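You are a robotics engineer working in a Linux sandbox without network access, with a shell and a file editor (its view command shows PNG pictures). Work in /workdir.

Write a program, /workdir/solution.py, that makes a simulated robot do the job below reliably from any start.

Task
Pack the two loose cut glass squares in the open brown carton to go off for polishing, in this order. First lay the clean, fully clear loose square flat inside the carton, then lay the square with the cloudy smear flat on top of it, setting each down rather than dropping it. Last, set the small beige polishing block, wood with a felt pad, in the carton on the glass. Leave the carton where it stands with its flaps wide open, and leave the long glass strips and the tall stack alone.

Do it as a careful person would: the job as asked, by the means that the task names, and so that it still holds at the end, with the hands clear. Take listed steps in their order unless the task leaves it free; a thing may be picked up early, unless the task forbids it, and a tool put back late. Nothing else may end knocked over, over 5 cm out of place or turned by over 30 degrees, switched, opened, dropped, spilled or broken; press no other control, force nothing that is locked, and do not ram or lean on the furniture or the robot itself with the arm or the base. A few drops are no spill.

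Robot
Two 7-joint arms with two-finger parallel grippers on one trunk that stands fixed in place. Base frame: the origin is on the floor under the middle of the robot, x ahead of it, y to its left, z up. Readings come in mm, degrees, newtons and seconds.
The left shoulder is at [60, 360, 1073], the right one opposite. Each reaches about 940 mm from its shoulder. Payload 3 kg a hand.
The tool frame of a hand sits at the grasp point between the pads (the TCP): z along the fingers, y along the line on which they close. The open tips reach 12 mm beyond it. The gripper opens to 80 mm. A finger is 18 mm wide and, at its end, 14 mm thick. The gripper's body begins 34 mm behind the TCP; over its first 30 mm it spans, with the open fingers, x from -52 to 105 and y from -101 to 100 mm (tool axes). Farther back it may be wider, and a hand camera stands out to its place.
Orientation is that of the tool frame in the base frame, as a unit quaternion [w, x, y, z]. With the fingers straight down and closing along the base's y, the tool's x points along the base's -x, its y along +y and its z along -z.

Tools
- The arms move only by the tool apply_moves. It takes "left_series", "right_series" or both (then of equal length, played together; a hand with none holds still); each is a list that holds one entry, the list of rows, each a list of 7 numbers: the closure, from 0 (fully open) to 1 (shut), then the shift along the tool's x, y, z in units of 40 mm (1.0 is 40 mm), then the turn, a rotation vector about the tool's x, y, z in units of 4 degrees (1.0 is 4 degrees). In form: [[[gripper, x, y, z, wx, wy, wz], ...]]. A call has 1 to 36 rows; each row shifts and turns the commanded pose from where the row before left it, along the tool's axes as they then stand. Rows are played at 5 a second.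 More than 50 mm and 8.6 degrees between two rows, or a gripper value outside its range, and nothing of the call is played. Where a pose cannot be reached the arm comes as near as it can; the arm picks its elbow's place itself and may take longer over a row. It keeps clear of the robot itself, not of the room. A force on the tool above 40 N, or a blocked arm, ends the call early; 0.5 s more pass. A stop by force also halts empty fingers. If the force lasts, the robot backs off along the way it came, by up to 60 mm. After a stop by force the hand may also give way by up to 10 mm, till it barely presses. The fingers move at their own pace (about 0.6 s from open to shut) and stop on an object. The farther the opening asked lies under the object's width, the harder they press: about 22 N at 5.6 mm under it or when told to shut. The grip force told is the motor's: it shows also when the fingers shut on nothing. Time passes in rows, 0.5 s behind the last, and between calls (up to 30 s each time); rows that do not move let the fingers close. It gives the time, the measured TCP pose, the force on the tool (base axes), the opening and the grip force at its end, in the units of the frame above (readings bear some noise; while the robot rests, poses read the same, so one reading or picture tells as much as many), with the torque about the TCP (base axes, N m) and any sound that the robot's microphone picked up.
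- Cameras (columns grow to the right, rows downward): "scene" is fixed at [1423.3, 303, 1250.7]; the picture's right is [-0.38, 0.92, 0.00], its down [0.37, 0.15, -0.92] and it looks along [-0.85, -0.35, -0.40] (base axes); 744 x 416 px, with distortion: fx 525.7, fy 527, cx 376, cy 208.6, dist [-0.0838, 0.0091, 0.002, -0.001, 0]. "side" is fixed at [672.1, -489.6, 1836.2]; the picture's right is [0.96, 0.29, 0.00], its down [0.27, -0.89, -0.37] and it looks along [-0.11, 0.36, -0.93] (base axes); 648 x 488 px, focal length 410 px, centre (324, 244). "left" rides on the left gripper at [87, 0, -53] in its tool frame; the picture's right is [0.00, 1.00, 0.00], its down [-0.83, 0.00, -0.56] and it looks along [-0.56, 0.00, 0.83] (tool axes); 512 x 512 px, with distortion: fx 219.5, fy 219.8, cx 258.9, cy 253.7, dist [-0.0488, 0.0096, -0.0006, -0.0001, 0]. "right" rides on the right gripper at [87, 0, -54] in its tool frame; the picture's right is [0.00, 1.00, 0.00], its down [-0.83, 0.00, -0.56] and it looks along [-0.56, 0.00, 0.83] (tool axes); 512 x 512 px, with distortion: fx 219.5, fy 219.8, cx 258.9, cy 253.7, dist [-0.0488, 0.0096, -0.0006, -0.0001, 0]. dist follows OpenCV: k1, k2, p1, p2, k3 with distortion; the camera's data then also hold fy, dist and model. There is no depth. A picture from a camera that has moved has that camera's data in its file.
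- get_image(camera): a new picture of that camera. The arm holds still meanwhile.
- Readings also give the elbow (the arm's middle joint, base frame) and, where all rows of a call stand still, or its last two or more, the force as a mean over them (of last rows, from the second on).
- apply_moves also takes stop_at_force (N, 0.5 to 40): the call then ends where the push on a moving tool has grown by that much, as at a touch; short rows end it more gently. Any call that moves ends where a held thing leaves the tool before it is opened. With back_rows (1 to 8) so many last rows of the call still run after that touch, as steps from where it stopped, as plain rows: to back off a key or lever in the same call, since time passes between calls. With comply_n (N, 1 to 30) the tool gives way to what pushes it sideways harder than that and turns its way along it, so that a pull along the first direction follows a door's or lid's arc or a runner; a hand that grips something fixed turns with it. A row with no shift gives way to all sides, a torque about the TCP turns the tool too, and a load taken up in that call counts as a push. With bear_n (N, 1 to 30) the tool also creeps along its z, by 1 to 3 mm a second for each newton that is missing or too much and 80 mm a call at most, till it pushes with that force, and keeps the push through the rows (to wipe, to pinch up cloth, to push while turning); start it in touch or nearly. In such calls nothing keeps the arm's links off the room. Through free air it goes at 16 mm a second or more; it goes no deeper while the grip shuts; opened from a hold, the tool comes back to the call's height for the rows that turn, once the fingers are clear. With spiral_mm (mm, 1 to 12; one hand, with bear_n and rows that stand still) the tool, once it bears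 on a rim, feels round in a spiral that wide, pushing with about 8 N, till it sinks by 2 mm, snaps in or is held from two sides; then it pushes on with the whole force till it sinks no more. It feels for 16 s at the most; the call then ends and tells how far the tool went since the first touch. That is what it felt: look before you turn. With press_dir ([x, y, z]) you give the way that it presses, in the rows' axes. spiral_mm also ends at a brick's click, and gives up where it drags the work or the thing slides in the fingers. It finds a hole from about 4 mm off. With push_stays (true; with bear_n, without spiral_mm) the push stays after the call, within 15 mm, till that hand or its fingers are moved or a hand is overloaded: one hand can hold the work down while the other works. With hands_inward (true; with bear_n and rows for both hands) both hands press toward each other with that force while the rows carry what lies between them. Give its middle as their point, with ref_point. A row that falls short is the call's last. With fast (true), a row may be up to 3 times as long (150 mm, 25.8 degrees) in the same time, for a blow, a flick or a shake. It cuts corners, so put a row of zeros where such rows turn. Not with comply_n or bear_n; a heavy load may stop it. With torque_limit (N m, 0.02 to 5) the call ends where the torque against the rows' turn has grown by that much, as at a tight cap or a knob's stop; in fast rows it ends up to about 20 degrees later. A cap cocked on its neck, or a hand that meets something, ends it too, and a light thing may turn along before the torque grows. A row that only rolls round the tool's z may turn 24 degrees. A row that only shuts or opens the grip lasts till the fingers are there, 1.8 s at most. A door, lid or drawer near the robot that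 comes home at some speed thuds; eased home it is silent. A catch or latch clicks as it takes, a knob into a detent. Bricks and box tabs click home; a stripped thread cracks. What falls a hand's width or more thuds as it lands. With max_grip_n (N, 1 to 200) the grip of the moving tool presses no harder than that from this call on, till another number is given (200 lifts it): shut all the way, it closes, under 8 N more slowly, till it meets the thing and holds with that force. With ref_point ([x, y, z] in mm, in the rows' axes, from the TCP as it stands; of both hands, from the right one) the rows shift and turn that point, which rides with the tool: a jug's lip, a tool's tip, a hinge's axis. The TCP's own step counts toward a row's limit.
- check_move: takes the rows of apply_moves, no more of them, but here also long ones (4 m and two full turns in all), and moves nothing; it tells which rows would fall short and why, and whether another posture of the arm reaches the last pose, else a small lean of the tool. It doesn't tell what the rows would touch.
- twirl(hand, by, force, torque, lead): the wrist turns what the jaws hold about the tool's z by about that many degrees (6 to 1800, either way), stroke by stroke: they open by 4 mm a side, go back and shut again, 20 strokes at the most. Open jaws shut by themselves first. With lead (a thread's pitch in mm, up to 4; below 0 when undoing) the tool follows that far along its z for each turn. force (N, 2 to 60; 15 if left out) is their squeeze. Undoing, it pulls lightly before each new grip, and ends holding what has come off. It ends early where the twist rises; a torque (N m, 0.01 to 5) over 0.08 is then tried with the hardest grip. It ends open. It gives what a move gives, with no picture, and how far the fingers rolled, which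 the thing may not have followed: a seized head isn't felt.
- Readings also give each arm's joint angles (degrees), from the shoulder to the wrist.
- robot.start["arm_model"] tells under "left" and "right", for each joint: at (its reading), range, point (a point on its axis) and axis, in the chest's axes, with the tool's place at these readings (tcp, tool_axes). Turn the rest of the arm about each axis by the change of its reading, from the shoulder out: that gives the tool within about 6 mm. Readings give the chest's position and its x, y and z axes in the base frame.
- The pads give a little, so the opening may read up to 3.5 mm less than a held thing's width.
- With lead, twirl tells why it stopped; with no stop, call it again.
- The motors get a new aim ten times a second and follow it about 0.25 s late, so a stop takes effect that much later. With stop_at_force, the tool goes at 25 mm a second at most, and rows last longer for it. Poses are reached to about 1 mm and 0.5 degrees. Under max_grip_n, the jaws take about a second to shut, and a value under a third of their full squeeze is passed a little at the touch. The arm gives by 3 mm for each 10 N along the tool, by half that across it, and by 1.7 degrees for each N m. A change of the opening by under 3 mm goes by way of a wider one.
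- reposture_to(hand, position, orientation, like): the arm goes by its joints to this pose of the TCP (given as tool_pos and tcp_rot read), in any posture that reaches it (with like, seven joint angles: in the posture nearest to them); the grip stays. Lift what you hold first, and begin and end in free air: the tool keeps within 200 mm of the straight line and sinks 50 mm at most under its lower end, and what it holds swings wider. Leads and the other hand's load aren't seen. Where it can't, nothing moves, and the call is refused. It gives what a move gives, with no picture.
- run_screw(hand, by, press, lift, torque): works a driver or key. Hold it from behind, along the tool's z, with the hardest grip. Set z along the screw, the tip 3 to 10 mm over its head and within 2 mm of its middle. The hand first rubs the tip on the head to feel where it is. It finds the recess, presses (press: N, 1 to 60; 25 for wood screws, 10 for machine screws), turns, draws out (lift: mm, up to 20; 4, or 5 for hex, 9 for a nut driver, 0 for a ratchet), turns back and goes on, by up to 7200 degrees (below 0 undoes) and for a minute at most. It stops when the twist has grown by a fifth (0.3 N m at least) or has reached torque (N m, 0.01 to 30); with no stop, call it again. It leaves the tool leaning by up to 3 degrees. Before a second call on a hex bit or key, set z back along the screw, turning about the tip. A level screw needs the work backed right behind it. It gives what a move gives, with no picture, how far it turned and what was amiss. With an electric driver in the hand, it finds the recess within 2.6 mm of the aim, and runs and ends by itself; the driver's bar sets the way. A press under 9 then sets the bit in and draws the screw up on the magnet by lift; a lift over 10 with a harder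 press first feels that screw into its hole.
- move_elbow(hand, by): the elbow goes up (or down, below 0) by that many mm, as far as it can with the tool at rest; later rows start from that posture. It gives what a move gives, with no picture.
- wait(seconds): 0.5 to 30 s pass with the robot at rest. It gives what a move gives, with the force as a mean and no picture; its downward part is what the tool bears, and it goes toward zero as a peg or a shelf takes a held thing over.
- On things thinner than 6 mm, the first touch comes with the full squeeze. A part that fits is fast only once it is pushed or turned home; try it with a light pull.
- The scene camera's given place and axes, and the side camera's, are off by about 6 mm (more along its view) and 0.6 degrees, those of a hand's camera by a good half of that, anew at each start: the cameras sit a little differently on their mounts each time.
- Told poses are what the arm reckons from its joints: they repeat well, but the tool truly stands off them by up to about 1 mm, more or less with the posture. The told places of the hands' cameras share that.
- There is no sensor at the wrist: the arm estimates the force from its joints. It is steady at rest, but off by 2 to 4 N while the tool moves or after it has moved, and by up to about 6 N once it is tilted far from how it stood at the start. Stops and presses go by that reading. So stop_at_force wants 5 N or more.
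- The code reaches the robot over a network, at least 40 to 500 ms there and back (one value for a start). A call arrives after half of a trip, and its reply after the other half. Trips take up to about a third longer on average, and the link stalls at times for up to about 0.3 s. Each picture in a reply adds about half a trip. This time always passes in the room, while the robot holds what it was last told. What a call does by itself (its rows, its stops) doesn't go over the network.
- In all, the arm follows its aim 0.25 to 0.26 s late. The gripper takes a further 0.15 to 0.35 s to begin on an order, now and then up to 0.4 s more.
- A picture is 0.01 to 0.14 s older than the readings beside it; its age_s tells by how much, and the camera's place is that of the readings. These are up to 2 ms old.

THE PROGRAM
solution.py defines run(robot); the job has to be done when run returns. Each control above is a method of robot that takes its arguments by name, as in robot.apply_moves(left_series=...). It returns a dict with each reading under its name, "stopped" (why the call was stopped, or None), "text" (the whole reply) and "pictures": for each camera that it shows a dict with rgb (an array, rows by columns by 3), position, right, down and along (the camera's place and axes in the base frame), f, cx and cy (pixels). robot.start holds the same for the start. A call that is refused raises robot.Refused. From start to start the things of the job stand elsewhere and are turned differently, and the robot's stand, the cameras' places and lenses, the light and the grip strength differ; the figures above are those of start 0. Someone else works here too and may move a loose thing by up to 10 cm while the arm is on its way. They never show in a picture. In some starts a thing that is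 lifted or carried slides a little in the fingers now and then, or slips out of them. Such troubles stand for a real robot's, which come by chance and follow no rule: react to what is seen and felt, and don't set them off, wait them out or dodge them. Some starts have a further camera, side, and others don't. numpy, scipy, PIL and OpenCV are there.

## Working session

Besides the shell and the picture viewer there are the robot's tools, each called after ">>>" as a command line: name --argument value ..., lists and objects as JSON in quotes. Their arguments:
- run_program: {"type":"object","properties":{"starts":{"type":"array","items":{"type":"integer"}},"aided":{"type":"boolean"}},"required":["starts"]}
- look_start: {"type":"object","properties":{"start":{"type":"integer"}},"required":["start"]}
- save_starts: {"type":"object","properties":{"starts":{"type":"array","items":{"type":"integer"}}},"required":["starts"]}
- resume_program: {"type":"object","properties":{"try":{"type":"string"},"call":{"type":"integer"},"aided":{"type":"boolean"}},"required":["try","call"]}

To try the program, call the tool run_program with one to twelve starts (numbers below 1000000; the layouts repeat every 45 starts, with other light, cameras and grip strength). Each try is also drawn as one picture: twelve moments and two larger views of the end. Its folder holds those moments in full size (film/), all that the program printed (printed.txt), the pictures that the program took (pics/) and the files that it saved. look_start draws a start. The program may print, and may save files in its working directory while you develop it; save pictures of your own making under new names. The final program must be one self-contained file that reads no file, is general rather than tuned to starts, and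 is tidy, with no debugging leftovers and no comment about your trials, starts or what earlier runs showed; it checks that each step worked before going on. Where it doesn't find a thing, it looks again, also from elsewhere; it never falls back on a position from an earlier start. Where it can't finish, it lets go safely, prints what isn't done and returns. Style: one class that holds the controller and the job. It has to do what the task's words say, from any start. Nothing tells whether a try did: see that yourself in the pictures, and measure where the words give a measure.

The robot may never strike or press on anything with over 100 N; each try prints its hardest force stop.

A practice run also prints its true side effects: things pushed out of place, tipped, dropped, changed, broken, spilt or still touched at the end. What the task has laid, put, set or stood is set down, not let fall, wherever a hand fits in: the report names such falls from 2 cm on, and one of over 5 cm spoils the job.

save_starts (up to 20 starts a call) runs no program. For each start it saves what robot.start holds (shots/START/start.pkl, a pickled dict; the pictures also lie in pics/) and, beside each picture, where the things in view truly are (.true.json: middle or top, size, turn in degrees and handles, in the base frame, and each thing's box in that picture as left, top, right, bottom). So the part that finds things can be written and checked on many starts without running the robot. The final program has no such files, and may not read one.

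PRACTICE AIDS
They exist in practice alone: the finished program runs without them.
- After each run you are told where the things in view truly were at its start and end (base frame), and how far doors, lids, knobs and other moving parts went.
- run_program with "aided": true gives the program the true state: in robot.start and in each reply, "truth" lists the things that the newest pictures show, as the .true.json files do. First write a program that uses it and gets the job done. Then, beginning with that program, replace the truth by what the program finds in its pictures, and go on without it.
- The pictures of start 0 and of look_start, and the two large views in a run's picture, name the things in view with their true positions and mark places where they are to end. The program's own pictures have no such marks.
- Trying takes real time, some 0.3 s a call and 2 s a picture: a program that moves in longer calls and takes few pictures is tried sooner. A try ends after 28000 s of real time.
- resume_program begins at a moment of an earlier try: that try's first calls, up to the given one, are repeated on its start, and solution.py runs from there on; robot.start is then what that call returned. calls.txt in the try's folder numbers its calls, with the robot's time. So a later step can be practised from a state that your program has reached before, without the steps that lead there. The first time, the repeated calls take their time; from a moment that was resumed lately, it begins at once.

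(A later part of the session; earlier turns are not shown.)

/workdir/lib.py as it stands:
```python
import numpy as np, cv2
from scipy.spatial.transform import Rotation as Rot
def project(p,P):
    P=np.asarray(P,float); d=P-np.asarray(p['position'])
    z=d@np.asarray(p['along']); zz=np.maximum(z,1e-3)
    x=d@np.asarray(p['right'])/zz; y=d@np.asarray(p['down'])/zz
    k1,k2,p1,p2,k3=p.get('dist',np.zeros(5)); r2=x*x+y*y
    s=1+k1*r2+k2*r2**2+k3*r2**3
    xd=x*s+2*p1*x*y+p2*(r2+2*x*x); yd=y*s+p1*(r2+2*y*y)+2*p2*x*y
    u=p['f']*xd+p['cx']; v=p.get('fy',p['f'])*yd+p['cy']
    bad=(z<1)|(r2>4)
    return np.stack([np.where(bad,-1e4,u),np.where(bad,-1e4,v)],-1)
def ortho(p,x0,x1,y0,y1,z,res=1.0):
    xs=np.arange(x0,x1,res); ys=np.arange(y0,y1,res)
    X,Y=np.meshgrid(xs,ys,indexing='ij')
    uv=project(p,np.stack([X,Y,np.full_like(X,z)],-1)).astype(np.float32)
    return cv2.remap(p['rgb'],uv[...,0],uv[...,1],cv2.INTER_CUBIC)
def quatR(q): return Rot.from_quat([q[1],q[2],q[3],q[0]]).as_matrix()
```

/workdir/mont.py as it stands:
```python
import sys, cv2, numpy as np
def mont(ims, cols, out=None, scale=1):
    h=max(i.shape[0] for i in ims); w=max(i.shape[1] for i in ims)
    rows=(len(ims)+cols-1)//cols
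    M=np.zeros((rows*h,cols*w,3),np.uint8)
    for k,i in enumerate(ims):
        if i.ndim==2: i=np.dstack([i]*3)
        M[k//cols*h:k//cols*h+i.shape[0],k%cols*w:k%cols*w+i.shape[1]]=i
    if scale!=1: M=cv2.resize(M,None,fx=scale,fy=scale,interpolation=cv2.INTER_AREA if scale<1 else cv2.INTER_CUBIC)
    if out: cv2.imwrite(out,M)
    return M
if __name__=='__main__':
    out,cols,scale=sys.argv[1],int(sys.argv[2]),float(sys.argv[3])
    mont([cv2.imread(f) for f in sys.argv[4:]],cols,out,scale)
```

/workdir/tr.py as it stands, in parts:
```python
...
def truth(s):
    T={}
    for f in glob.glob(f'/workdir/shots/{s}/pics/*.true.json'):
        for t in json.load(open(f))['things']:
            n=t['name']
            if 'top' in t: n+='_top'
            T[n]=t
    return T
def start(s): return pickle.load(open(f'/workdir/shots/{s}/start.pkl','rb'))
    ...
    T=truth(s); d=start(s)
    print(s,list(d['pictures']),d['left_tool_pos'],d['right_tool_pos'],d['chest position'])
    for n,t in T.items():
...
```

View /workdir/runs/003_start0/film.png

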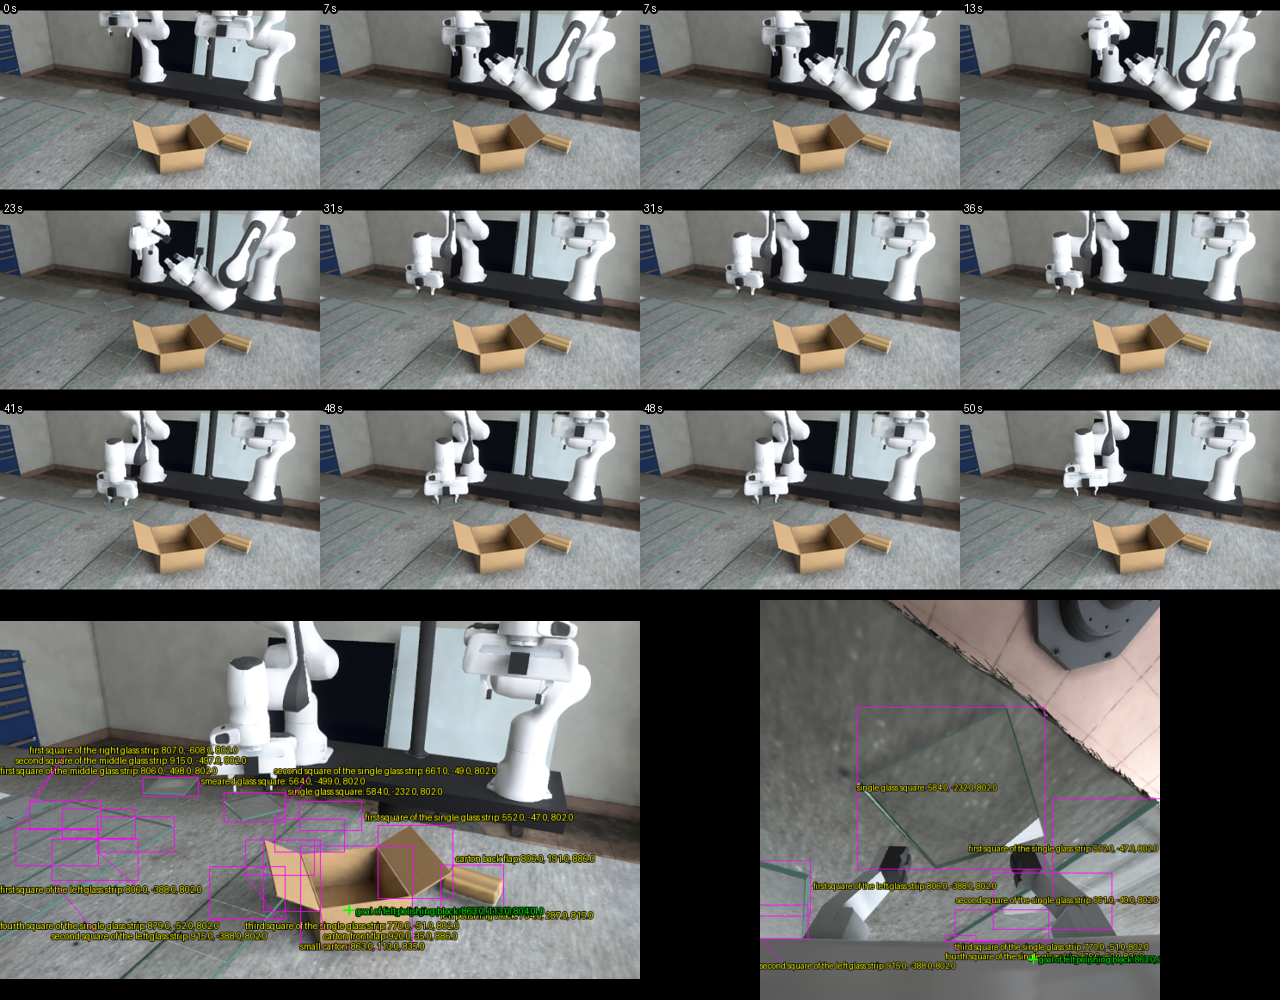

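```bash
cd /workdir; python3 mont.py v/a.png 3 1.2 runs/003_start0/pics/0{05,07,10,12,14,17}_left.png
```

```text
(no output)
```

View /workdir/v/a.png

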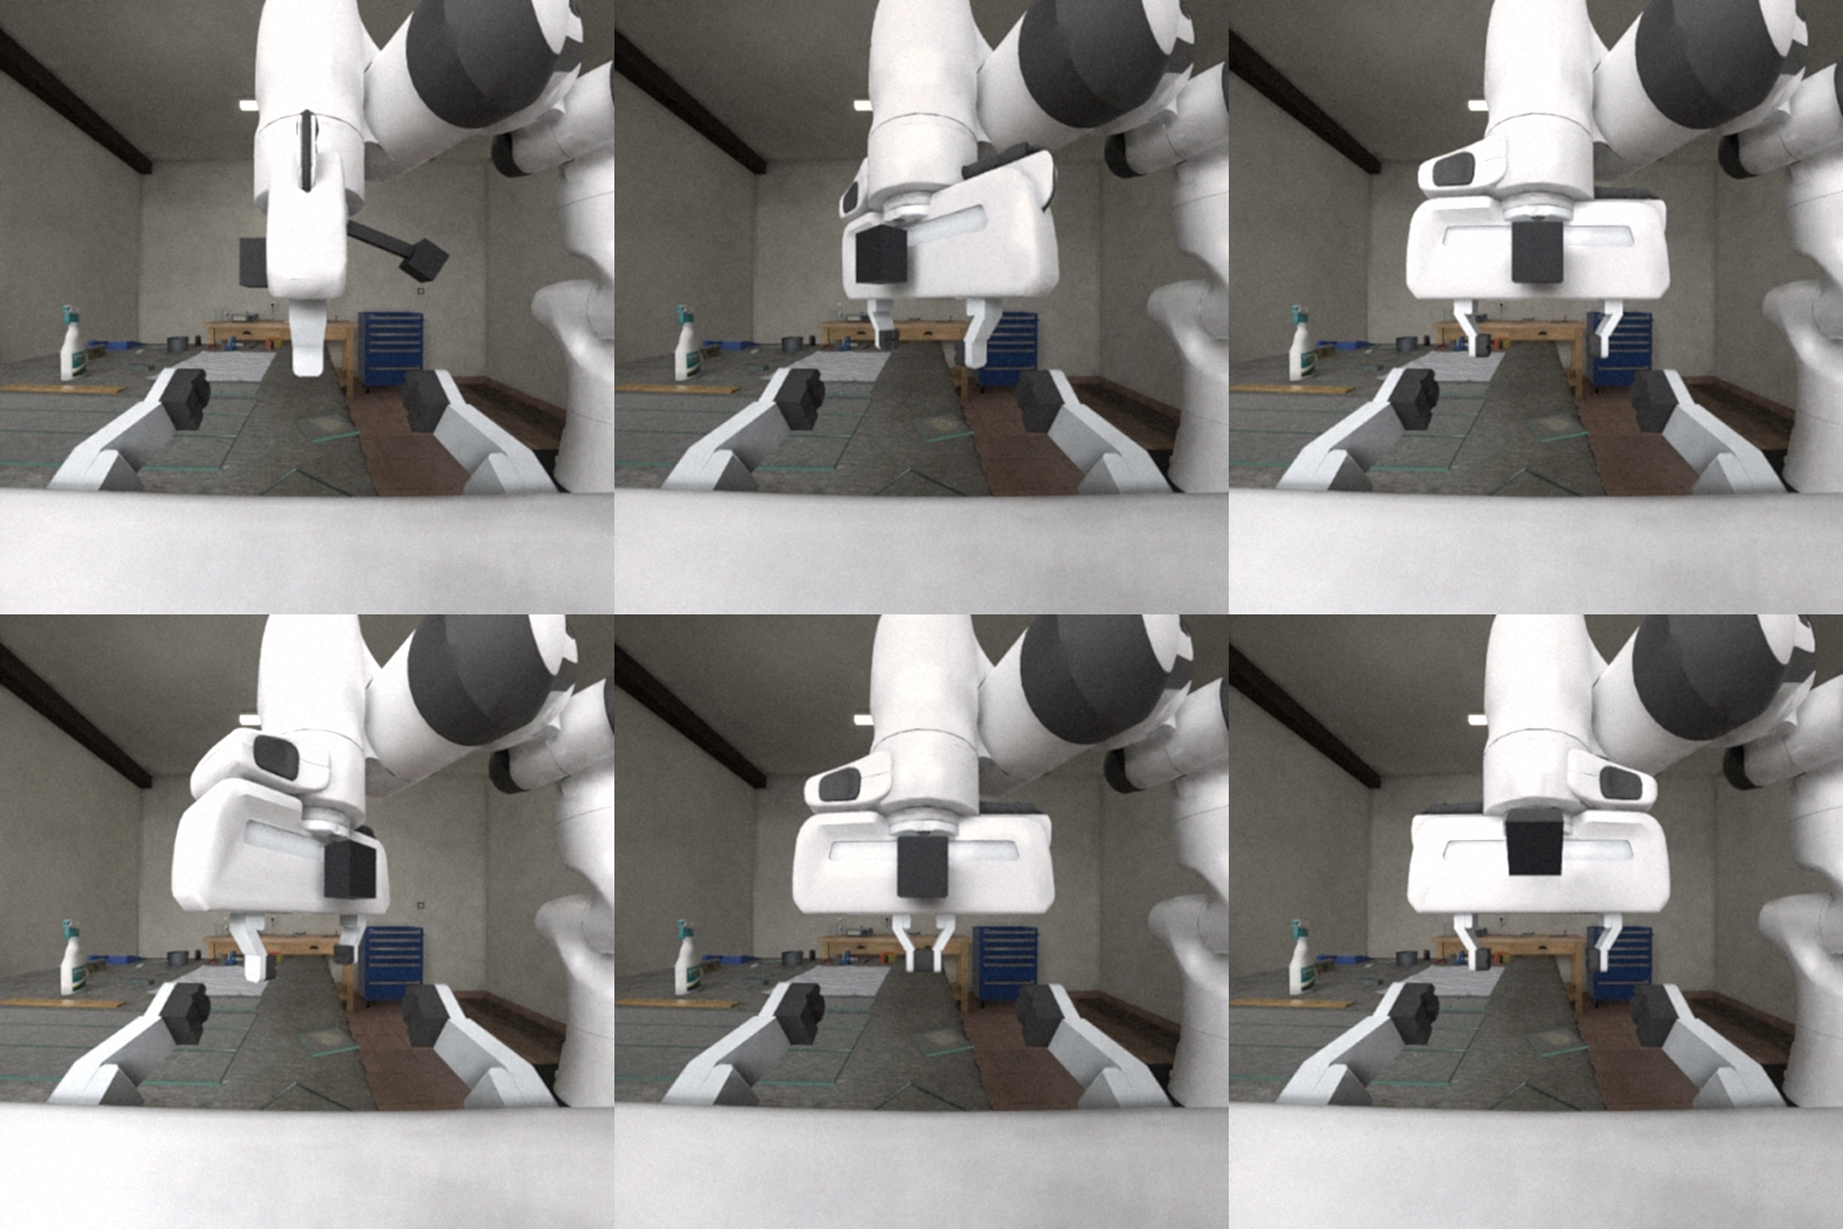

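```bash
cd /workdir; cat > hg.py <<'E'
from lib import *; import pickle; from mont import mont
def plane(name,axis,off,lo,hi,z0=-150,z1=20,res=0.25):
    p=pickle.load(open(name,'rb')); st=p['state']; R=quatR(st['right_tcp_rot']); t=np.array(st['right_tool_pos'])
    a=np.arange(lo,hi,res); z=np.arange(z0,z1,res); Z,A=np.meshgrid(z,a,indexing='ij')
    P=np.stack([A,np.full_like(A,off),Z],-1) if axis=='x' else np.stack([np.full_like(A,off),A,Z],-1)
    uv=project(p,P@R.T+t).astype(np.float32)
    o=cv2.remap(p['rgb'],uv[...,0],uv[...,1],cv2.INTER_CUBIC)[...,::-1].copy()
    for v in range(-200,200,10):
        if lo<v<hi:
            c=int((v-lo)/res); o[::4,c]=(0,0,255) if v%50==0 else (255,160,0)
            if v%20==0: cv2.putText(o,str(v),(c-10,12),0,0.4,(0,255,255),1)
        if z0<v<z1:
            c=int((v-z0)/res); o[c,::4]=(0,0,255) if v%50==0 else (255,160,0); cv2.putText(o,str(v),(2,c),0,0.4,(0,255,255),1)
    return o
d='runs/003_start0/'
mont([plane(d+'hand0.pkl','x',0,-80,130),plane(d+'hand0.pkl','x',85,-80,130),plane(d+'hand2.pkl','y',0,-115,115),plane(d+'hand4.pkl','y',0,-115,115)],2,'v/a.png')
E
python3 hg.py
```

```text
(no output)
```

View /workdir/v/a.png

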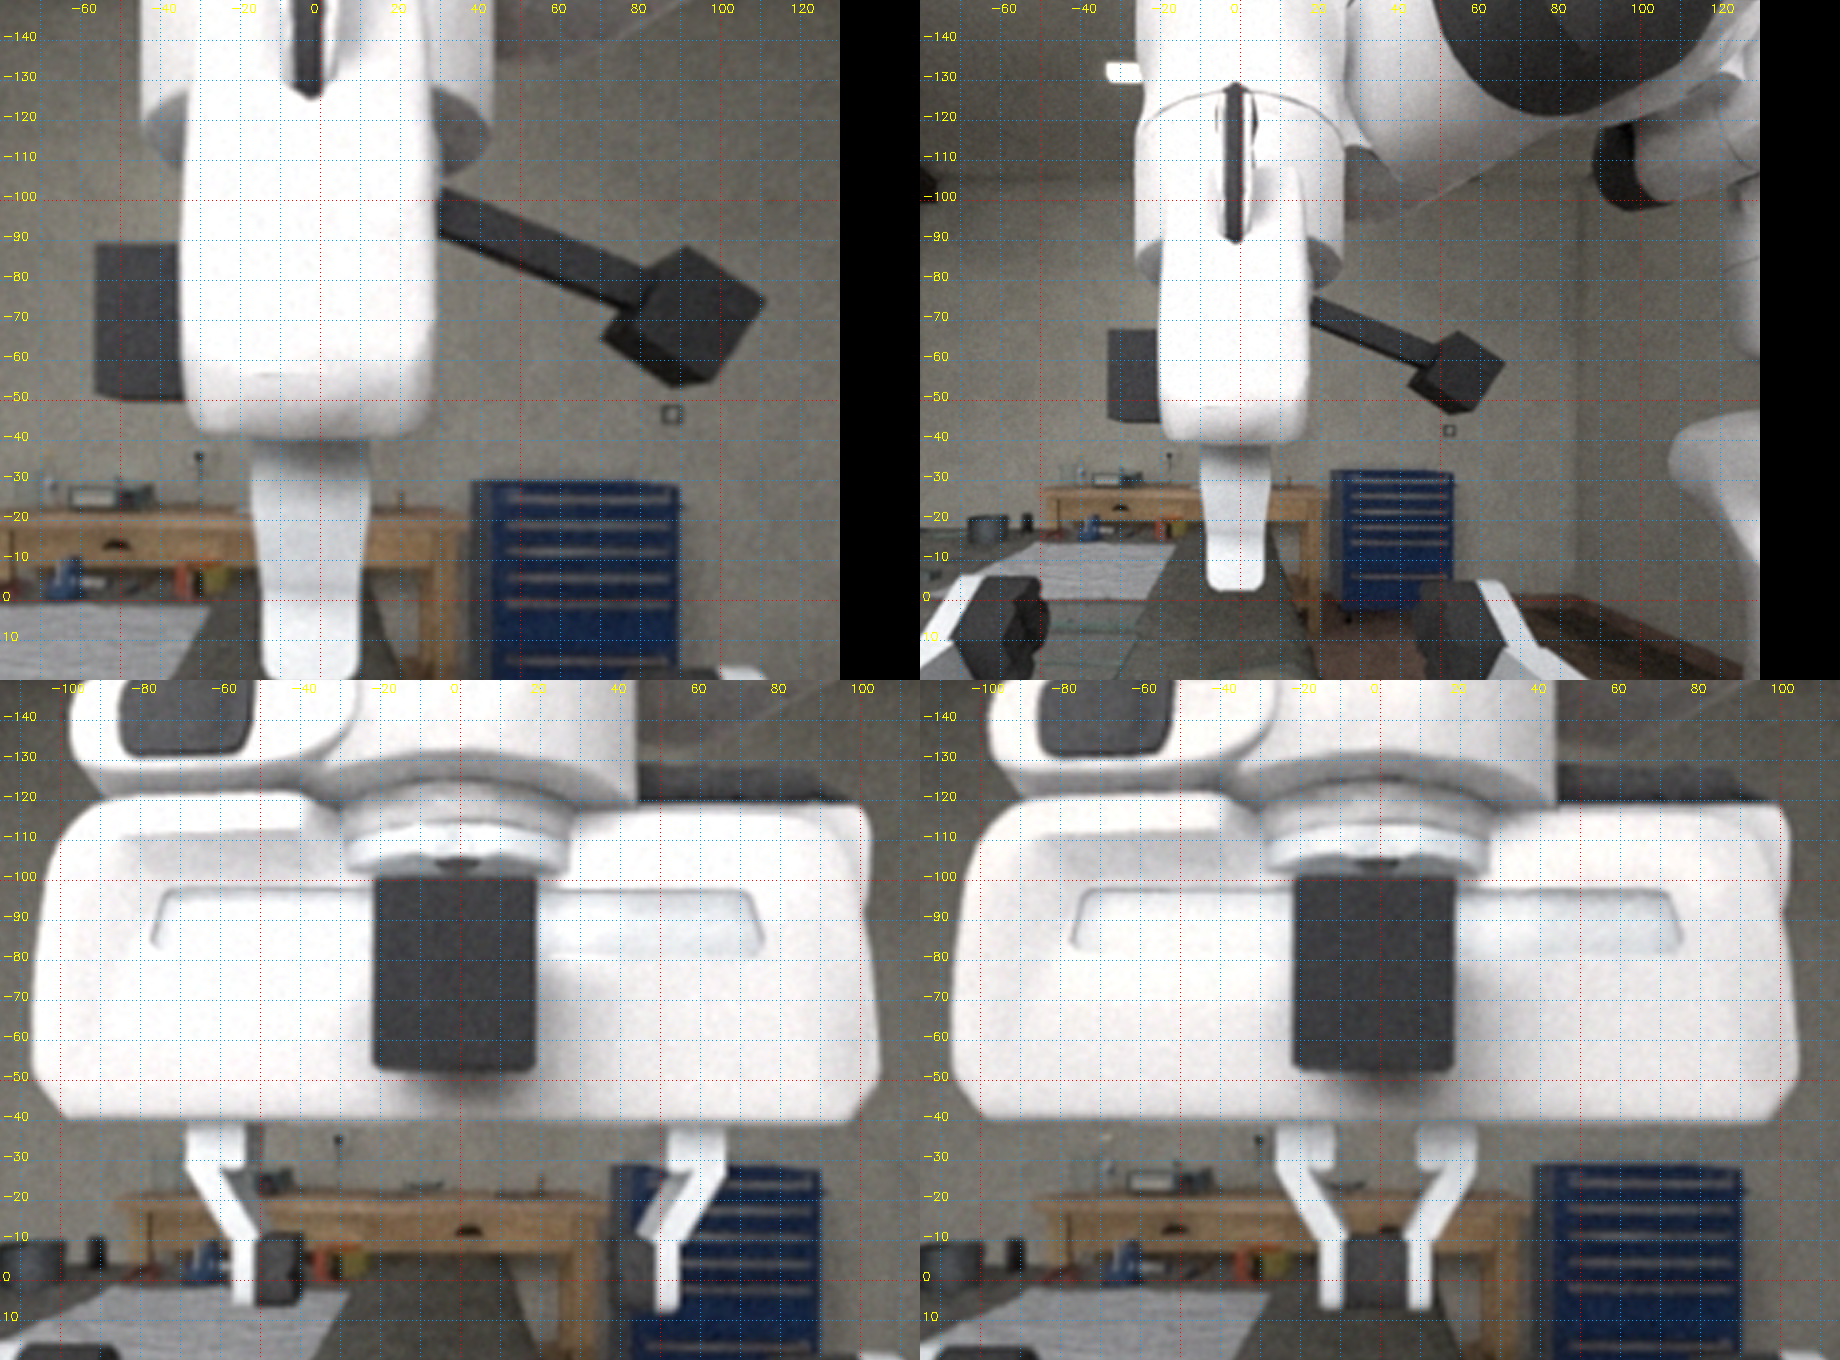

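```bash
cd /workdir; cat > base.py <<'E'
import numpy as np, cv2, pickle
from scipy.spatial.transform import Rotation as Rot
np.set_printoptions(precision=2, suppress=True, linewidth=200)
def quatR(q): return Rot.from_quat([q[1],q[2],q[3],q[0]]).as_matrix()
def Rquat(R):
    x,y,z,w=Rot.from_matrix(R).as_quat(); return [float(w),float(x),float(y),float(z)]
def rot(axis,deg):
    a=np.asarray(axis,float); return Rot.from_rotvec(a/np.linalg.norm(a)*np.radians(deg)).as_matrix()
DOWN=np.diag([-1.,1,-1])
def down(yaw): return rot([0,0,1],yaw)@DOWN
def frame(z,y):
    z=np.asarray(z,float); z=z/np.linalg.norm(z); y=np.asarray(y,float); y=y-z*(y@z); y/=np.linalg.norm(y)
    return np.column_stack([np.cross(y,z),y,z])
def ang(A,Bm): return np.degrees(np.linalg.norm(Rot.from_matrix(A.T@Bm).as_rotvec()))
class Arm:
    def __init__(s,st,h):
        m=st['arm_model'][h]; c=np.array(st['chest position'])
        s.at=np.array(m['at']); s.lim=np.array(m['range']); s.pt=np.array(m['point'])+c; s.ax=np.array(m['axis']); s.ax/=np.linalg.norm(s.ax,axis=1)[:,None]
        s.p0=np.array(m['tcp'])+c; s.R0=np.array(m['tool_axes']).T
    def fk(s,q):
        Rs=Rot.from_rotvec(s.ax*np.radians(np.asarray(q)-s.at)[:,None]).as_matrix()
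        R=np.eye(3); t=np.zeros(3); P=[];A=[]
        for i in range(7):
            P.append(R@s.pt[i]+t); A.append(R@s.ax[i])
            t=t+R@(s.pt[i]-Rs[i]@s.pt[i]); R=R@Rs[i]
        return R@s.p0+t,R@s.R0,np.array(P),np.array(A)
    def ik(s,p,R,q,n=100,margin=5):
        q=np.array(q,float)
        for i in range(n):
            a,Ra,P,A=s.fk(q); e=np.r_[p-a,200*Rot.from_matrix(R@Ra.T).as_rotvec()]
            if np.linalg.norm(e)<0.2: break
            J=np.vstack([np.cross(A,a-P).T,200*A.T]); e=e*min(1,60/np.linalg.norm(e))
            q=np.clip(q+np.degrees(J.T@np.linalg.solve(J@J.T+100*np.eye(6),e)),s.lim[:,0]+margin,s.lim[:,1]-margin)
        a,Ra,P,A=s.fk(q)
        return q,np.linalg.norm(np.r_[p-a,200*Rot.from_matrix(R@Ra.T).as_rotvec()])
class B:
    def __init__(s,robot):
        s.r=robot; s.last=robot.start; s.grip={h:float(np.clip(1-robot.start[h+'_opening']/80,0,1)) for h in('left','right')}
        for h in s.grip:
            if robot.start[h+'_gripper_force']>3: s.grip[h]=1.0
        s.truth={}; s.note(robot.start); s.cmd={h:s.pose(h) for h in s.grip}
    def note(s,r):
        s.last={**s.last,**{k:v for k,v in r.items() if k not in('pictures','truth')}}
        for x in r.get('truth',[]): s.truth[x['name']+('_top' if 'top' in x else '')]=x
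        return r
    def pose(s,h): return np.array(s.last[h+'_tool_pos'],float),quatR(s.last[h+'_tcp_rot'])
    def rows(s,h,way,step=45,turn=8):
        p,R=s.cmd[h]; rows=[]
        for q,Q,g in way:
            q=p if q is None else np.asarray(q,float); Q=R if Q is None else Q
            if g is not None: s.grip[h]=g
            w=Rot.from_matrix(R.T@Q).as_rotvec(); n=max(1,int(np.ceil(max(np.linalg.norm(q-p)/step,np.degrees(np.linalg.norm(w))/turn))))
            d=(q-p)/n; dR=Rot.from_rotvec(w/n).as_matrix()
            for i in range(n):
                rows.append([float(s.grip[h]),*map(float,R.T@d/40),*map(float,np.degrees(w/n)/4)]); R=R@dR; p=p+d
        return rows,(p,R)
    def path(s,h,way,step=45,turn=8,hold=0,**kw):
        rows,end=s.rows(h,way,step,turn); rows+=[[rows[-1][0],0,0,0,0,0,0]]*hold
        for i in range(0,len(rows),36):
            r=s.note(s.r.apply_moves(**{h+'_series':[rows[i:i+36]]},**kw))
            if r['stopped']: print('   STOP',r['stopped']); break
        p,R=s.pose(h); s.err=(p-end[0],ang(R,end[1]))
        if 'sound' in r['text'] or 'heard' in r['text']: print([l for l in r['text'].split('\n') if 'sound' in l or 'heard' in l])
        s.cmd[h]=(p,R) if r['stopped'] or 'bear_n' in kw or np.linalg.norm(s.err[0])>6 or s.err[1]>3 else end
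        return r
    def go(s,h,p=None,R=None,g=None,**kw): return s.path(h,[(p,R,g)],**kw)
    def by(s,h,d,**kw): return s.go(h,s.cmd[h][0]+np.asarray(d,float),**kw)
    def repose(s,h,p,R,like=None):
        kw={} if like is None else {'like':[float(x) for x in like]}
        r=s.note(s.r.reposture_to(hand=h,position=[float(x) for x in p],orientation=Rquat(R),**kw)); s.cmd[h]=(np.array(p,float),R); s.err=(s.pose(h)[0]-p,ang(R,s.pose(h)[1])); return r
    def show(s,h,tag=''):
        l=s.last; print(tag,h,'t',l['t'],'p',l[h+'_tool_pos'],'err',getattr(s,'err',[0,0])[0],round(getattr(s,'err',[0,0])[1],2),'F',l[h+'_contact_force'],'T',l[h+'_ft_torque'],'op',l[h+'_opening'],l[h+'_gripper_force'],'q',l[h+'_joint angles'])
    def pic(s,cam,name=None):
        r=s.note(s.r.get_image(camera=cam)); p=r['pictures'][cam]
        if name:
            p=dict(p); p['state']={k:v for k,v in s.last.items() if k not in('pictures','truth','text','arm_model')}; p['truth']=dict(s.truth)
            pickle.dump(p,open(name+'.pkl','wb'))
        return p
    def tell(s,*names):
        for n in names:
            t=s.truth.get(n,{}); print('   truth',n,t.get('centre'),t.get('yaw'),t.get('tilt'),t.get('foot_top_z'),t.get('now'))
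G1,G2,BL,CT='single glass square','smeared glass square','felt polishing block','small carton'
E
python3 - <<'E'
from base import *; from tr import *
st=start(0); A=Arm(st,'left')
print(A.fk(A.at)[:2], A.fk([-4.3, 38.8, 23.1, 112.9, 110.8, 101.1, 26.6])[:2], quatR([0.623, 0.331, -0.333, 0.625]))
rng=np.random.default_rng(0)
for xe in (450,550):
 for gam in (0,30,45,60):
  for sy in (1,-1):
    R=frame([np.cos(np.radians(gam)),-np.sin(np.radians(gam)),0],[0,0,sy]); p=np.array([xe-36,-220,802.5])
    best=[]
    for k in range(40):
        q,e=A.ik(p,R,A.at+rng.normal(size=7)*35)
        if e<1:
            m=np.min(np.minimum(q-A.lim[:,0],A.lim[:,1]-q)); P=A.fk(q)[2]
            best.append((m,q,P[3],P[4]))
    best.sort(key=lambda b:-b[0])
    print(xe,gam,sy,len(best),*(best[0] if best else []))
E
```

```text
(array([ 594.5,  180.9, 1103.1]), array([[-1.,  0.,  0.],
       [ 0.,  1.,  0.],
       [-0.,  0., -1.]])) (array([ 599.87,   -2.29, 1042.68]), array([[-0.  , -1.  , -0.  ],
       [ 0.56, -0.  , -0.83],
       [ 0.83, -0.  ,  0.56]])) [[-0.   -1.   -0.  ]
 [ 0.56 -0.   -0.83]
 [ 0.83 -0.    0.56]]
450 0 1 32 43.1519833050108 [  73.86   55.85    1.09   96.41 -104.22   83.62   62.93] [ 144.18   63.88 1182.29] [ 207.   -179.94  880.89]
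450 0 -1 3 40.54927152393643 [  56.87   58.45   20.94   97.41 -117.38   95.28 -120.64] [ 204.61   84.6  1172.84] [ 207.02 -175.07  878.21]
450 30 1 15 25.304247574579037 [ 104.69   59.    -37.62  109.19 -123.02   54.31   93.7 ] [  31.58   52.65 1179.87] [ 231.9  -121.41  890.35]
450 30 -1 3 15.331100358902205 [ -54.65  -83.67  117.59  105.86 -107.79   29.6   -73.27] [ -64.36   58.08 1070.05] [ 222.08 -138.4   886.77]
450 45 1 28 9.951820586578748 [  80.87   48.27  -16.47  115.55 -154.05   69.16   93.58] [ 128.95   78.87 1224.47] [263.75 -77.5  890.37]
450 45 -1 17 10.09278525025988 [  81.23   48.36  -16.81  115.54 -153.91   69.06  -86.21] [ 127.67   78.36 1224.1 ] [263.49 -77.64 890.25]
450 60 1 7 6.662385584728838 [  9.81  62.96  44.07 115.81 157.34  65.1   58.57] [ 354.21  250.89 1164.05] [350.25 -17.78 877.62]
450 60 -1 18 6.343336360031145 [  10.39   62.45   43.54  115.87  157.66   65.35 -120.89] [ 352.61  248.53 1166.32] [349.63 -18.12 878.  ]
550 0 1 29 38.864539230718954 [  66.13   60.14   -1.08   87.48 -110.54   76.47   60.27] [ 189.04   72.47 1158.98] [ 307.   -176.35  878.95]
550 0 -1 6 38.73341021486196 [  60.58   60.27    5.89   87.85 -115.26   80.28 -121.04] [ 207.5    81.37 1158.62] [ 307.   -174.6   877.87]
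550 30 1 17 22.334633138399226 [  73.91   54.71  -16.74  100.63 -141.67   61.34   85.5 ] [ 167.06   74.9  1191.23] [ 338.19 -110.51  890.26]
550 30 -1 2 14.261083907742204 [  57.23   52.57    1.08  102.06 -149.74   68.14 -103.24] [ 221.73  105.97 1199.7 ] [344.82 -99.01 888.13]
550 45 1 27 5.706883496575372 [  93.47   64.62  -40.74  102.06 -152.49   55.72  113.29] [  94.93   45.01 1152.11] [343.01 -98.18 883.41]
550 45 -1 17 7.317622447056692 [  85.18   59.05  -31.9   102.9  -156.68   59.26  -73.62] [ 129.32   57.71 1175.6 ] [350.1  -91.16 886.91]
550 60 1 10 19.521556773251234 [ -2.85  79.48  55.99  99.49 143.14  45.61  53.23] [ 382.21  307.56 1085.51] [456.11 -14.37 873.04]
550 60 -1 20 20.381092427751526 [  -2.11   78.37   55.05   99.65  143.62   46.31 -125.77] [ 381.4   304.14 1090.59] [455.06 -15.   873.87]
```

```bash
cd /workdir; cat > e2.py <<'E'
def wrap(a,p=90): return (a+p/2)%p-p/2
def run(robot):
    b=B(robot); h='right'; xe=450
    c=np.array(b.truth[G1]['centre']); yaw=wrap(b.truth[G1]['yaw'])
    tgt=np.array([xe+16,-220.]); tyaw=-15
    off=rot([0,0,1],yaw)@[15,0,0]
    b.go(h,[c[0]+off[0],c[1]+off[1],835],down(yaw),0.3); b.show(h)
    b.by(h,[0,0,-25],step=2,stop_at_force=6); b.show(h,'glass')
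    b.go(h,hold=4,bear_n=14); b.show(h,'bear')
    off=rot([0,0,1],tyaw)@[15,0,0]
    z=b.pose(h)[0][2]
    b.go(h,[560,-220,z],down(tyaw),step=8,turn=2,bear_n=14); b.show(h,'drag'); b.pic('side'); b.tell(G1)
    b.go(h,[560,-220,z],down(tyaw+30),step=8,turn=2,bear_n=14); b.show(h,'drag'); b.pic('side'); b.tell(G1)
    b.go(h,[560,-220,z],down(tyaw),step=8,turn=2,bear_n=14); b.show(h,'drag'); b.pic('side'); b.tell(G1)
    b.go(h,[tgt[0]+off[0]+5,tgt[1]+off[1],z],down(tyaw),step=8,turn=2,bear_n=14); b.show(h,'drag'); b.pic('side'); b.tell(G1)
    b.by(h,[0,0,100]); b.pic(h,'over'); b.tell(G1)
    b.go(h,[560,-480,1050],down(0),0)
    h='left'
    c=np.array(b.truth[G1]['centre']); yaw=wrap(b.truth[G1]['yaw']); d=rot([0,0,1],yaw)@[1,0,0]
    R=frame(d,[0,0,-1]); p=c-d*(54.5-3); p[2]=802.5
    A=Arm(robot.start,h)
    q,e=A.ik(p-40*d+[0,0,120],R,[60,55,5,95,-120,80,-110]); print(q,e)
    b.repose(h,p-40*d+[0,0,120],R,q); b.show(h,'pre')
    b.go(h,p-40*d,R,0.6,step=30); b.show(h,'low'); b.pic(h,'low'); b.pic('scene')
    b.go(h,p,R,step=10,stop_at_force=8); b.show(h,'in'); b.pic(h,'in')
    b.go(h,g=1,hold=2); b.show(h,'shut'); b.pic(h,'shut'); b.tell(G1)
    b.by(h,[0,0,30],step=10); b.show(h,'lift'); b.pic('side'); b.tell(G1)
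    b.by(h,[60,0,100],step=20); b.show(h,'lift'); b.pic('side'); b.tell(G1); b.pic('right','held')
E
cat base.py e2.py > solution.py
```

```text
(no output)
```

>>> run_program --starts '[8]' --aided true

```text
start 8: the program ran to its end; ended at 46 s after 27 calls; force stops 0; side effects: square is still touched; picture: runs/004_start8/film.png
truly, at the start (base frame, mm): single glass square middle [581.0, -121.0, 802.0], turned 83.0 degrees; small carton top [664.0, 236.0, 804.0], turned 101.0 degrees; smeared glass square middle [573.0, -466.0, 802.0], turned 127.0 degrees; felt polishing block middle [779.0, 520.0, 815.0], turned -164.0 degrees; carton back flap middle [569.0, 218.0, 886.0], turned to 150.0 degrees (shut 0.0, open 150.0); first square of the left glass strip middle [756.0, -338.0, 802.0], turned -90.0 degrees; small carton middle [664.0, 236.0, 835.0], turned 101.0 degrees; carton front flap middle [759.0, 254.0, 886.0], turned to 150.0 degrees (shut 0.0, open 150.0); first square of the middle glass strip middle [756.0, -448.0, 802.0], turned -90.0 degrees; second square of the left glass strip middle [865.0, -338.0, 802.0], turned -90.0 degrees; second square of the single glass strip middle [611.0, 1.0, 802.0], turned -91.0 degrees; third square of the single glass strip middle [720.0, -1.0, 802.0], turned -91.0 degrees; first square of the single glass strip middle [502.0, 3.0, 802.0], turned -91.0 degrees; second square of the middle glass strip middle [865.0, -447.0, 802.0], turned -90.0 degrees; fourth square of the single glass strip middle [829.0, -2.0, 802.0], turned -91.0 degrees
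truly, at the end (base frame, mm): single glass square middle [534.0, -215.0, 932.0], turned 75.0 degrees; small carton top [664.0, 236.0, 804.0], turned 101.0 degrees; smeared glass square middle [573.0, -466.0, 802.0], turned 127.0 degrees; felt polishing block middle [779.0, 520.0, 815.0], turned -164.0 degrees; first square of the single glass strip middle [502.0, 3.0, 802.0], turned -91.0 degrees; second square of the single glass strip middle [611.0, 1.0, 802.0], turned -91.0 degrees; first square of the middle glass strip middle [756.0, -448.0, 802.0], turned -90.0 degrees; first square of the right glass strip middle [757.0, -558.0, 802.0], turned -90.0 degrees; first square of the left glass strip middle [756.0, -338.0, 802.0], turned -90.0 degrees; third square of the single glass strip middle [720.0, -1.0, 802.0], turned -91.0 degrees; second square of the middle glass strip middle [865.0, -447.0, 802.0], turned -90.0 degrees; first square of the short glass strip middle [774.0, -701.0, 802.0], turned -91.0 degrees; second square of the right glass strip middle [866.0, -557.0, 802.0], turned -90.0 degrees; second square of the left glass strip middle [865.0, -338.0, 802.0], turned -90.0 degrees; fourth square of the single glass strip middle [829.0, -2.0, 802.0], turned -91.0 degrees; carton back flap middle [569.0, 218.0, 886.0], turned to 150.0 degrees (shut 0.0, open 150.0)
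truly, parts that move: carton back flap turns from 0 (shut) to 150 (open) degrees: 150 at the start, 150 to 150 on the way, 150 at the end; carton front flap turns from 0 (shut) to 150 (open) degrees: 150 at the start, 150 to 150 on the way, 150 at the end
, 0.05, -0.07] op 56.2 0.0 q [17.2, 29.6, 6.4, 119.0, -6.2, 31.6, 35.1]
drag right t 10.8 p [561.2, -218.3, 817.4] err [ 1.2  1.7 -0.1] 0.24 F [-0.5, 1.0, 14.6] T [-0.01, 0.07, -0.1] op 56.2 1.2 q [11.4, 21.8, 4.0, 132.9, -3.7, 25.2, 33.5]
   truth single glass square [548.0, -211.0, 802.0] 75.0 0 [800.0, 805.0] None
drag right t 15.3 p [560.0, -220.2, 817.3] err [ 0.  -0.2 -0.2] 0.53 F [3.0, -0.1, 12.3] T [0.01, 0.04, -0.18] op 55.8 0.1 q [5.1, 21.9, 9.6, 133.1, -8.3, 25.4, 7.0]
   truth single glass square [547.0, -211.0, 802.0] 77.0 0 [800.0, 805.0] None
drag right t 19.8 p [560.0, -220.0, 817.3] err [ 0.   0.  -0.2] 0.75 F [-0.1, 0.2, 16.1] T [-0.13, -0.09, 0.0] op 55.8 0.0 q [11.2, 21.7, 4.1, 133.1, -3.5, 25.3, 32.3]
   truth single glass square [547.0, -211.0, 802.0] 76.0 0 [800.0, 805.0] None
drag right t 23.2 p [487.2, -224.1, 817.1] err [ 1.71 -0.22 -0.4 ] 0.29 F [5.7, 0.2, 14.9] T [-0.33, -0.08, 0.04] op 55.8 0.1 q [12.7, 14.0, 4.4, 146.9, -3.2, 19.2, 35.2]
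   truth single glass square [474.0, -215.0, 802.0] 75.0 0 [800.0, 805.0] None
   truth single glass square [474.0, -215.0, 802.0] 75.0 0 [800.0, 805.0] None
[  65.8    30.47    8.36  122.39 -120.54   79.16 -115.64] 0.016106712840322668
pre left t 32.5 p [385.4, -191.4, 922.0] err [-0.22 -0.08 -0.5 ] 0.21 F [1.5, -0.4, -2.0] T [-0.53, -0.35, -0.18] op 79.9 0.1 q [66.0, 30.5, 8.1, 122.4, -120.6, 79.0, -115.7]
low left t 34.2 p [385.6, -191.4, 802.9] err [-0.02 -0.08  0.4 ] 0.18 F [0.8, -1.2, 0.1] T [-0.64, -0.14, 0.01] op 31.7 0.1 q [67.9, 48.2, 6.8, 113.6, -122.4, 84.4, -108.1]
in left t 37.9 p [424.1, -201.4, 802.5] err [-0.15  0.27  0.  ] 0.14 F [0.8, -0.9, -1.9] T [-0.61, -0.42, -0.08] op 31.7 0.0 q [65.9, 49.9, 4.8, 109.1, -125.0, 80.7, -109.2]
shut left t 40.3 p [424.3, -201.6, 802.6] err [0.05 0.07 0.1 ] 0.14 F [0.5, -0.9, -2.0] T [-0.62, -0.35, -0.09] op 4.7 31.7 q [65.9, 49.9, 4.8, 109.1, -125.0, 80.6, -109.2]
   truth single glass square [474.0, -215.0, 802.0] 75.0 0 [800.0, 805.0] None
lift left t 42.4 p [424.3, -201.8, 831.9] err [ 0.05 -0.13 -0.6 ] 0.22 F [-0.4, -2.0, -3.8] T [-0.54, -0.36, -0.12] op 4.7 31.8 q [65.8, 45.5, 4.8, 111.7, -124.5, 79.3, -110.7]
   truth single glass square [474.0, -215.0, 832.0] 75.0 0 [830.0, 835.0] None
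lift left t 45.1 p [484.5, -201.3, 932.6] err [0.25 0.37 0.1 ] 0.22 F [0.2, -2.0, -4.3] T [-0.53, -0.4, -0.02] op 4.7 32.1 q [61.6, 34.3, 2.0, 112.5, -127.0, 69.3, -116.6]
   truth single glass square [534.0, -215.0, 932.0] 75.0 0 [929.0, 935.0] None
```

```bash
cd /workdir; head -12 runs/004_start8/printed.txt; ls runs/004_start8/pics | grep png; cd runs/004_start8/pics; python3 /workdir/mont.py /workdir/v/a.png 3 1 $(ls *_left.png *_right.png | grep -v ^000) $(ls *_scene.png | tail -1)
```

```text
 right t 2.1 p [596.0, -123.4, 835.0] err [ 0.11 -0.57  0.  ] 0.25 F [-1.4, 0.7, 1.0] T [-0.11, -0.07, -0.06] op 56.2 0.1 q [17.0, 27.3, 6.7, 119.5, -5.9, 33.4, 35.0]
   STOP stopped in row 12 (right hand): the force on the tool changed by as much as was asked; the commanded pose now lies on the row's line, as far along as the tool got
glass right t 5.5 p [596.5, -122.9, 817.6] err [ 0.61 -0.07  7.6 ] 0.23 F [0.1, 1.6, 2.2] T [-0.24, -0.06, -0.03] op 56.2 0.1 q [17.2, 29.5, 6.4, 119.1, -6.2, 31.5, 35.1]
bear right t 7.4 p [596.5, -122.8, 817.5] err [ 0.   0.1 -0.1] 0.11 F [-4.5, -0.6, 12.8] T [-0.3, 0.05, -0.07] op 56.2 0.0 q [17.2, 29.6, 6.4, 119.0, -6.2, 31.6, 35.1]
drag right t 10.8 p [561.2, -218.3, 817.4] err [ 1.2  1.7 -0.1] 0.24 F [-0.5, 1.0, 14.6] T [-0.01, 0.07, -0.1] op 56.2 1.2 q [11.4, 21.8, 4.0, 132.9, -3.7, 25.2, 33.5]
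   truth single glass square [548.0, -211.0, 802.0] 75.0 0 [800.0, 805.0] None
drag right t 15.3 p [560.0, -220.2, 817.3] err [ 0.  -0.2 -0.2] 0.53 F [3.0, -0.1, 12.3] T [0.01, 0.04, -0.18] op 55.8 0.1 q [5.1, 21.9, 9.6, 133.1, -8.3, 25.4, 7.0]
   truth single glass square [547.0, -211.0, 802.0] 77.0 0 [800.0, 805.0] None
drag right t 19.8 p [560.0, -220.0, 817.3] err [ 0.   0.  -0.2] 0.75 F [-0.1, 0.2, 16.1] T [-0.13, -0.09, 0.0] op 55.8 0.0 q [11.2, 21.7, 4.1, 133.1, -3.5, 25.3, 32.3]
   truth single glass square [547.0, -211.0, 802.0] 76.0 0 [800.0, 805.0] None
drag right t 23.2 p [487.2, -224.1, 817.1] err [ 1.71 -0.22 -0.4 ] 0.29 F [5.7, 0.2, 14.9] T [-0.33, -0.08, 0.04] op 55.8 0.1 q [12.7, 14.0, 4.4, 146.9, -3.2, 19.2, 35.2]
   truth single glass square [474.0, -215.0, 802.0] 75.0 0 [800.0, 805.0] None
000_left.png
000_right.png
000_scene.png
000_side.png
007_side.png
009_side.png
012_side.png
014_side.png
017_right.png
022_left.png
023_scene.png
025_left.png
028_left.png
030_side.png
032_side.png
034_right.png
```

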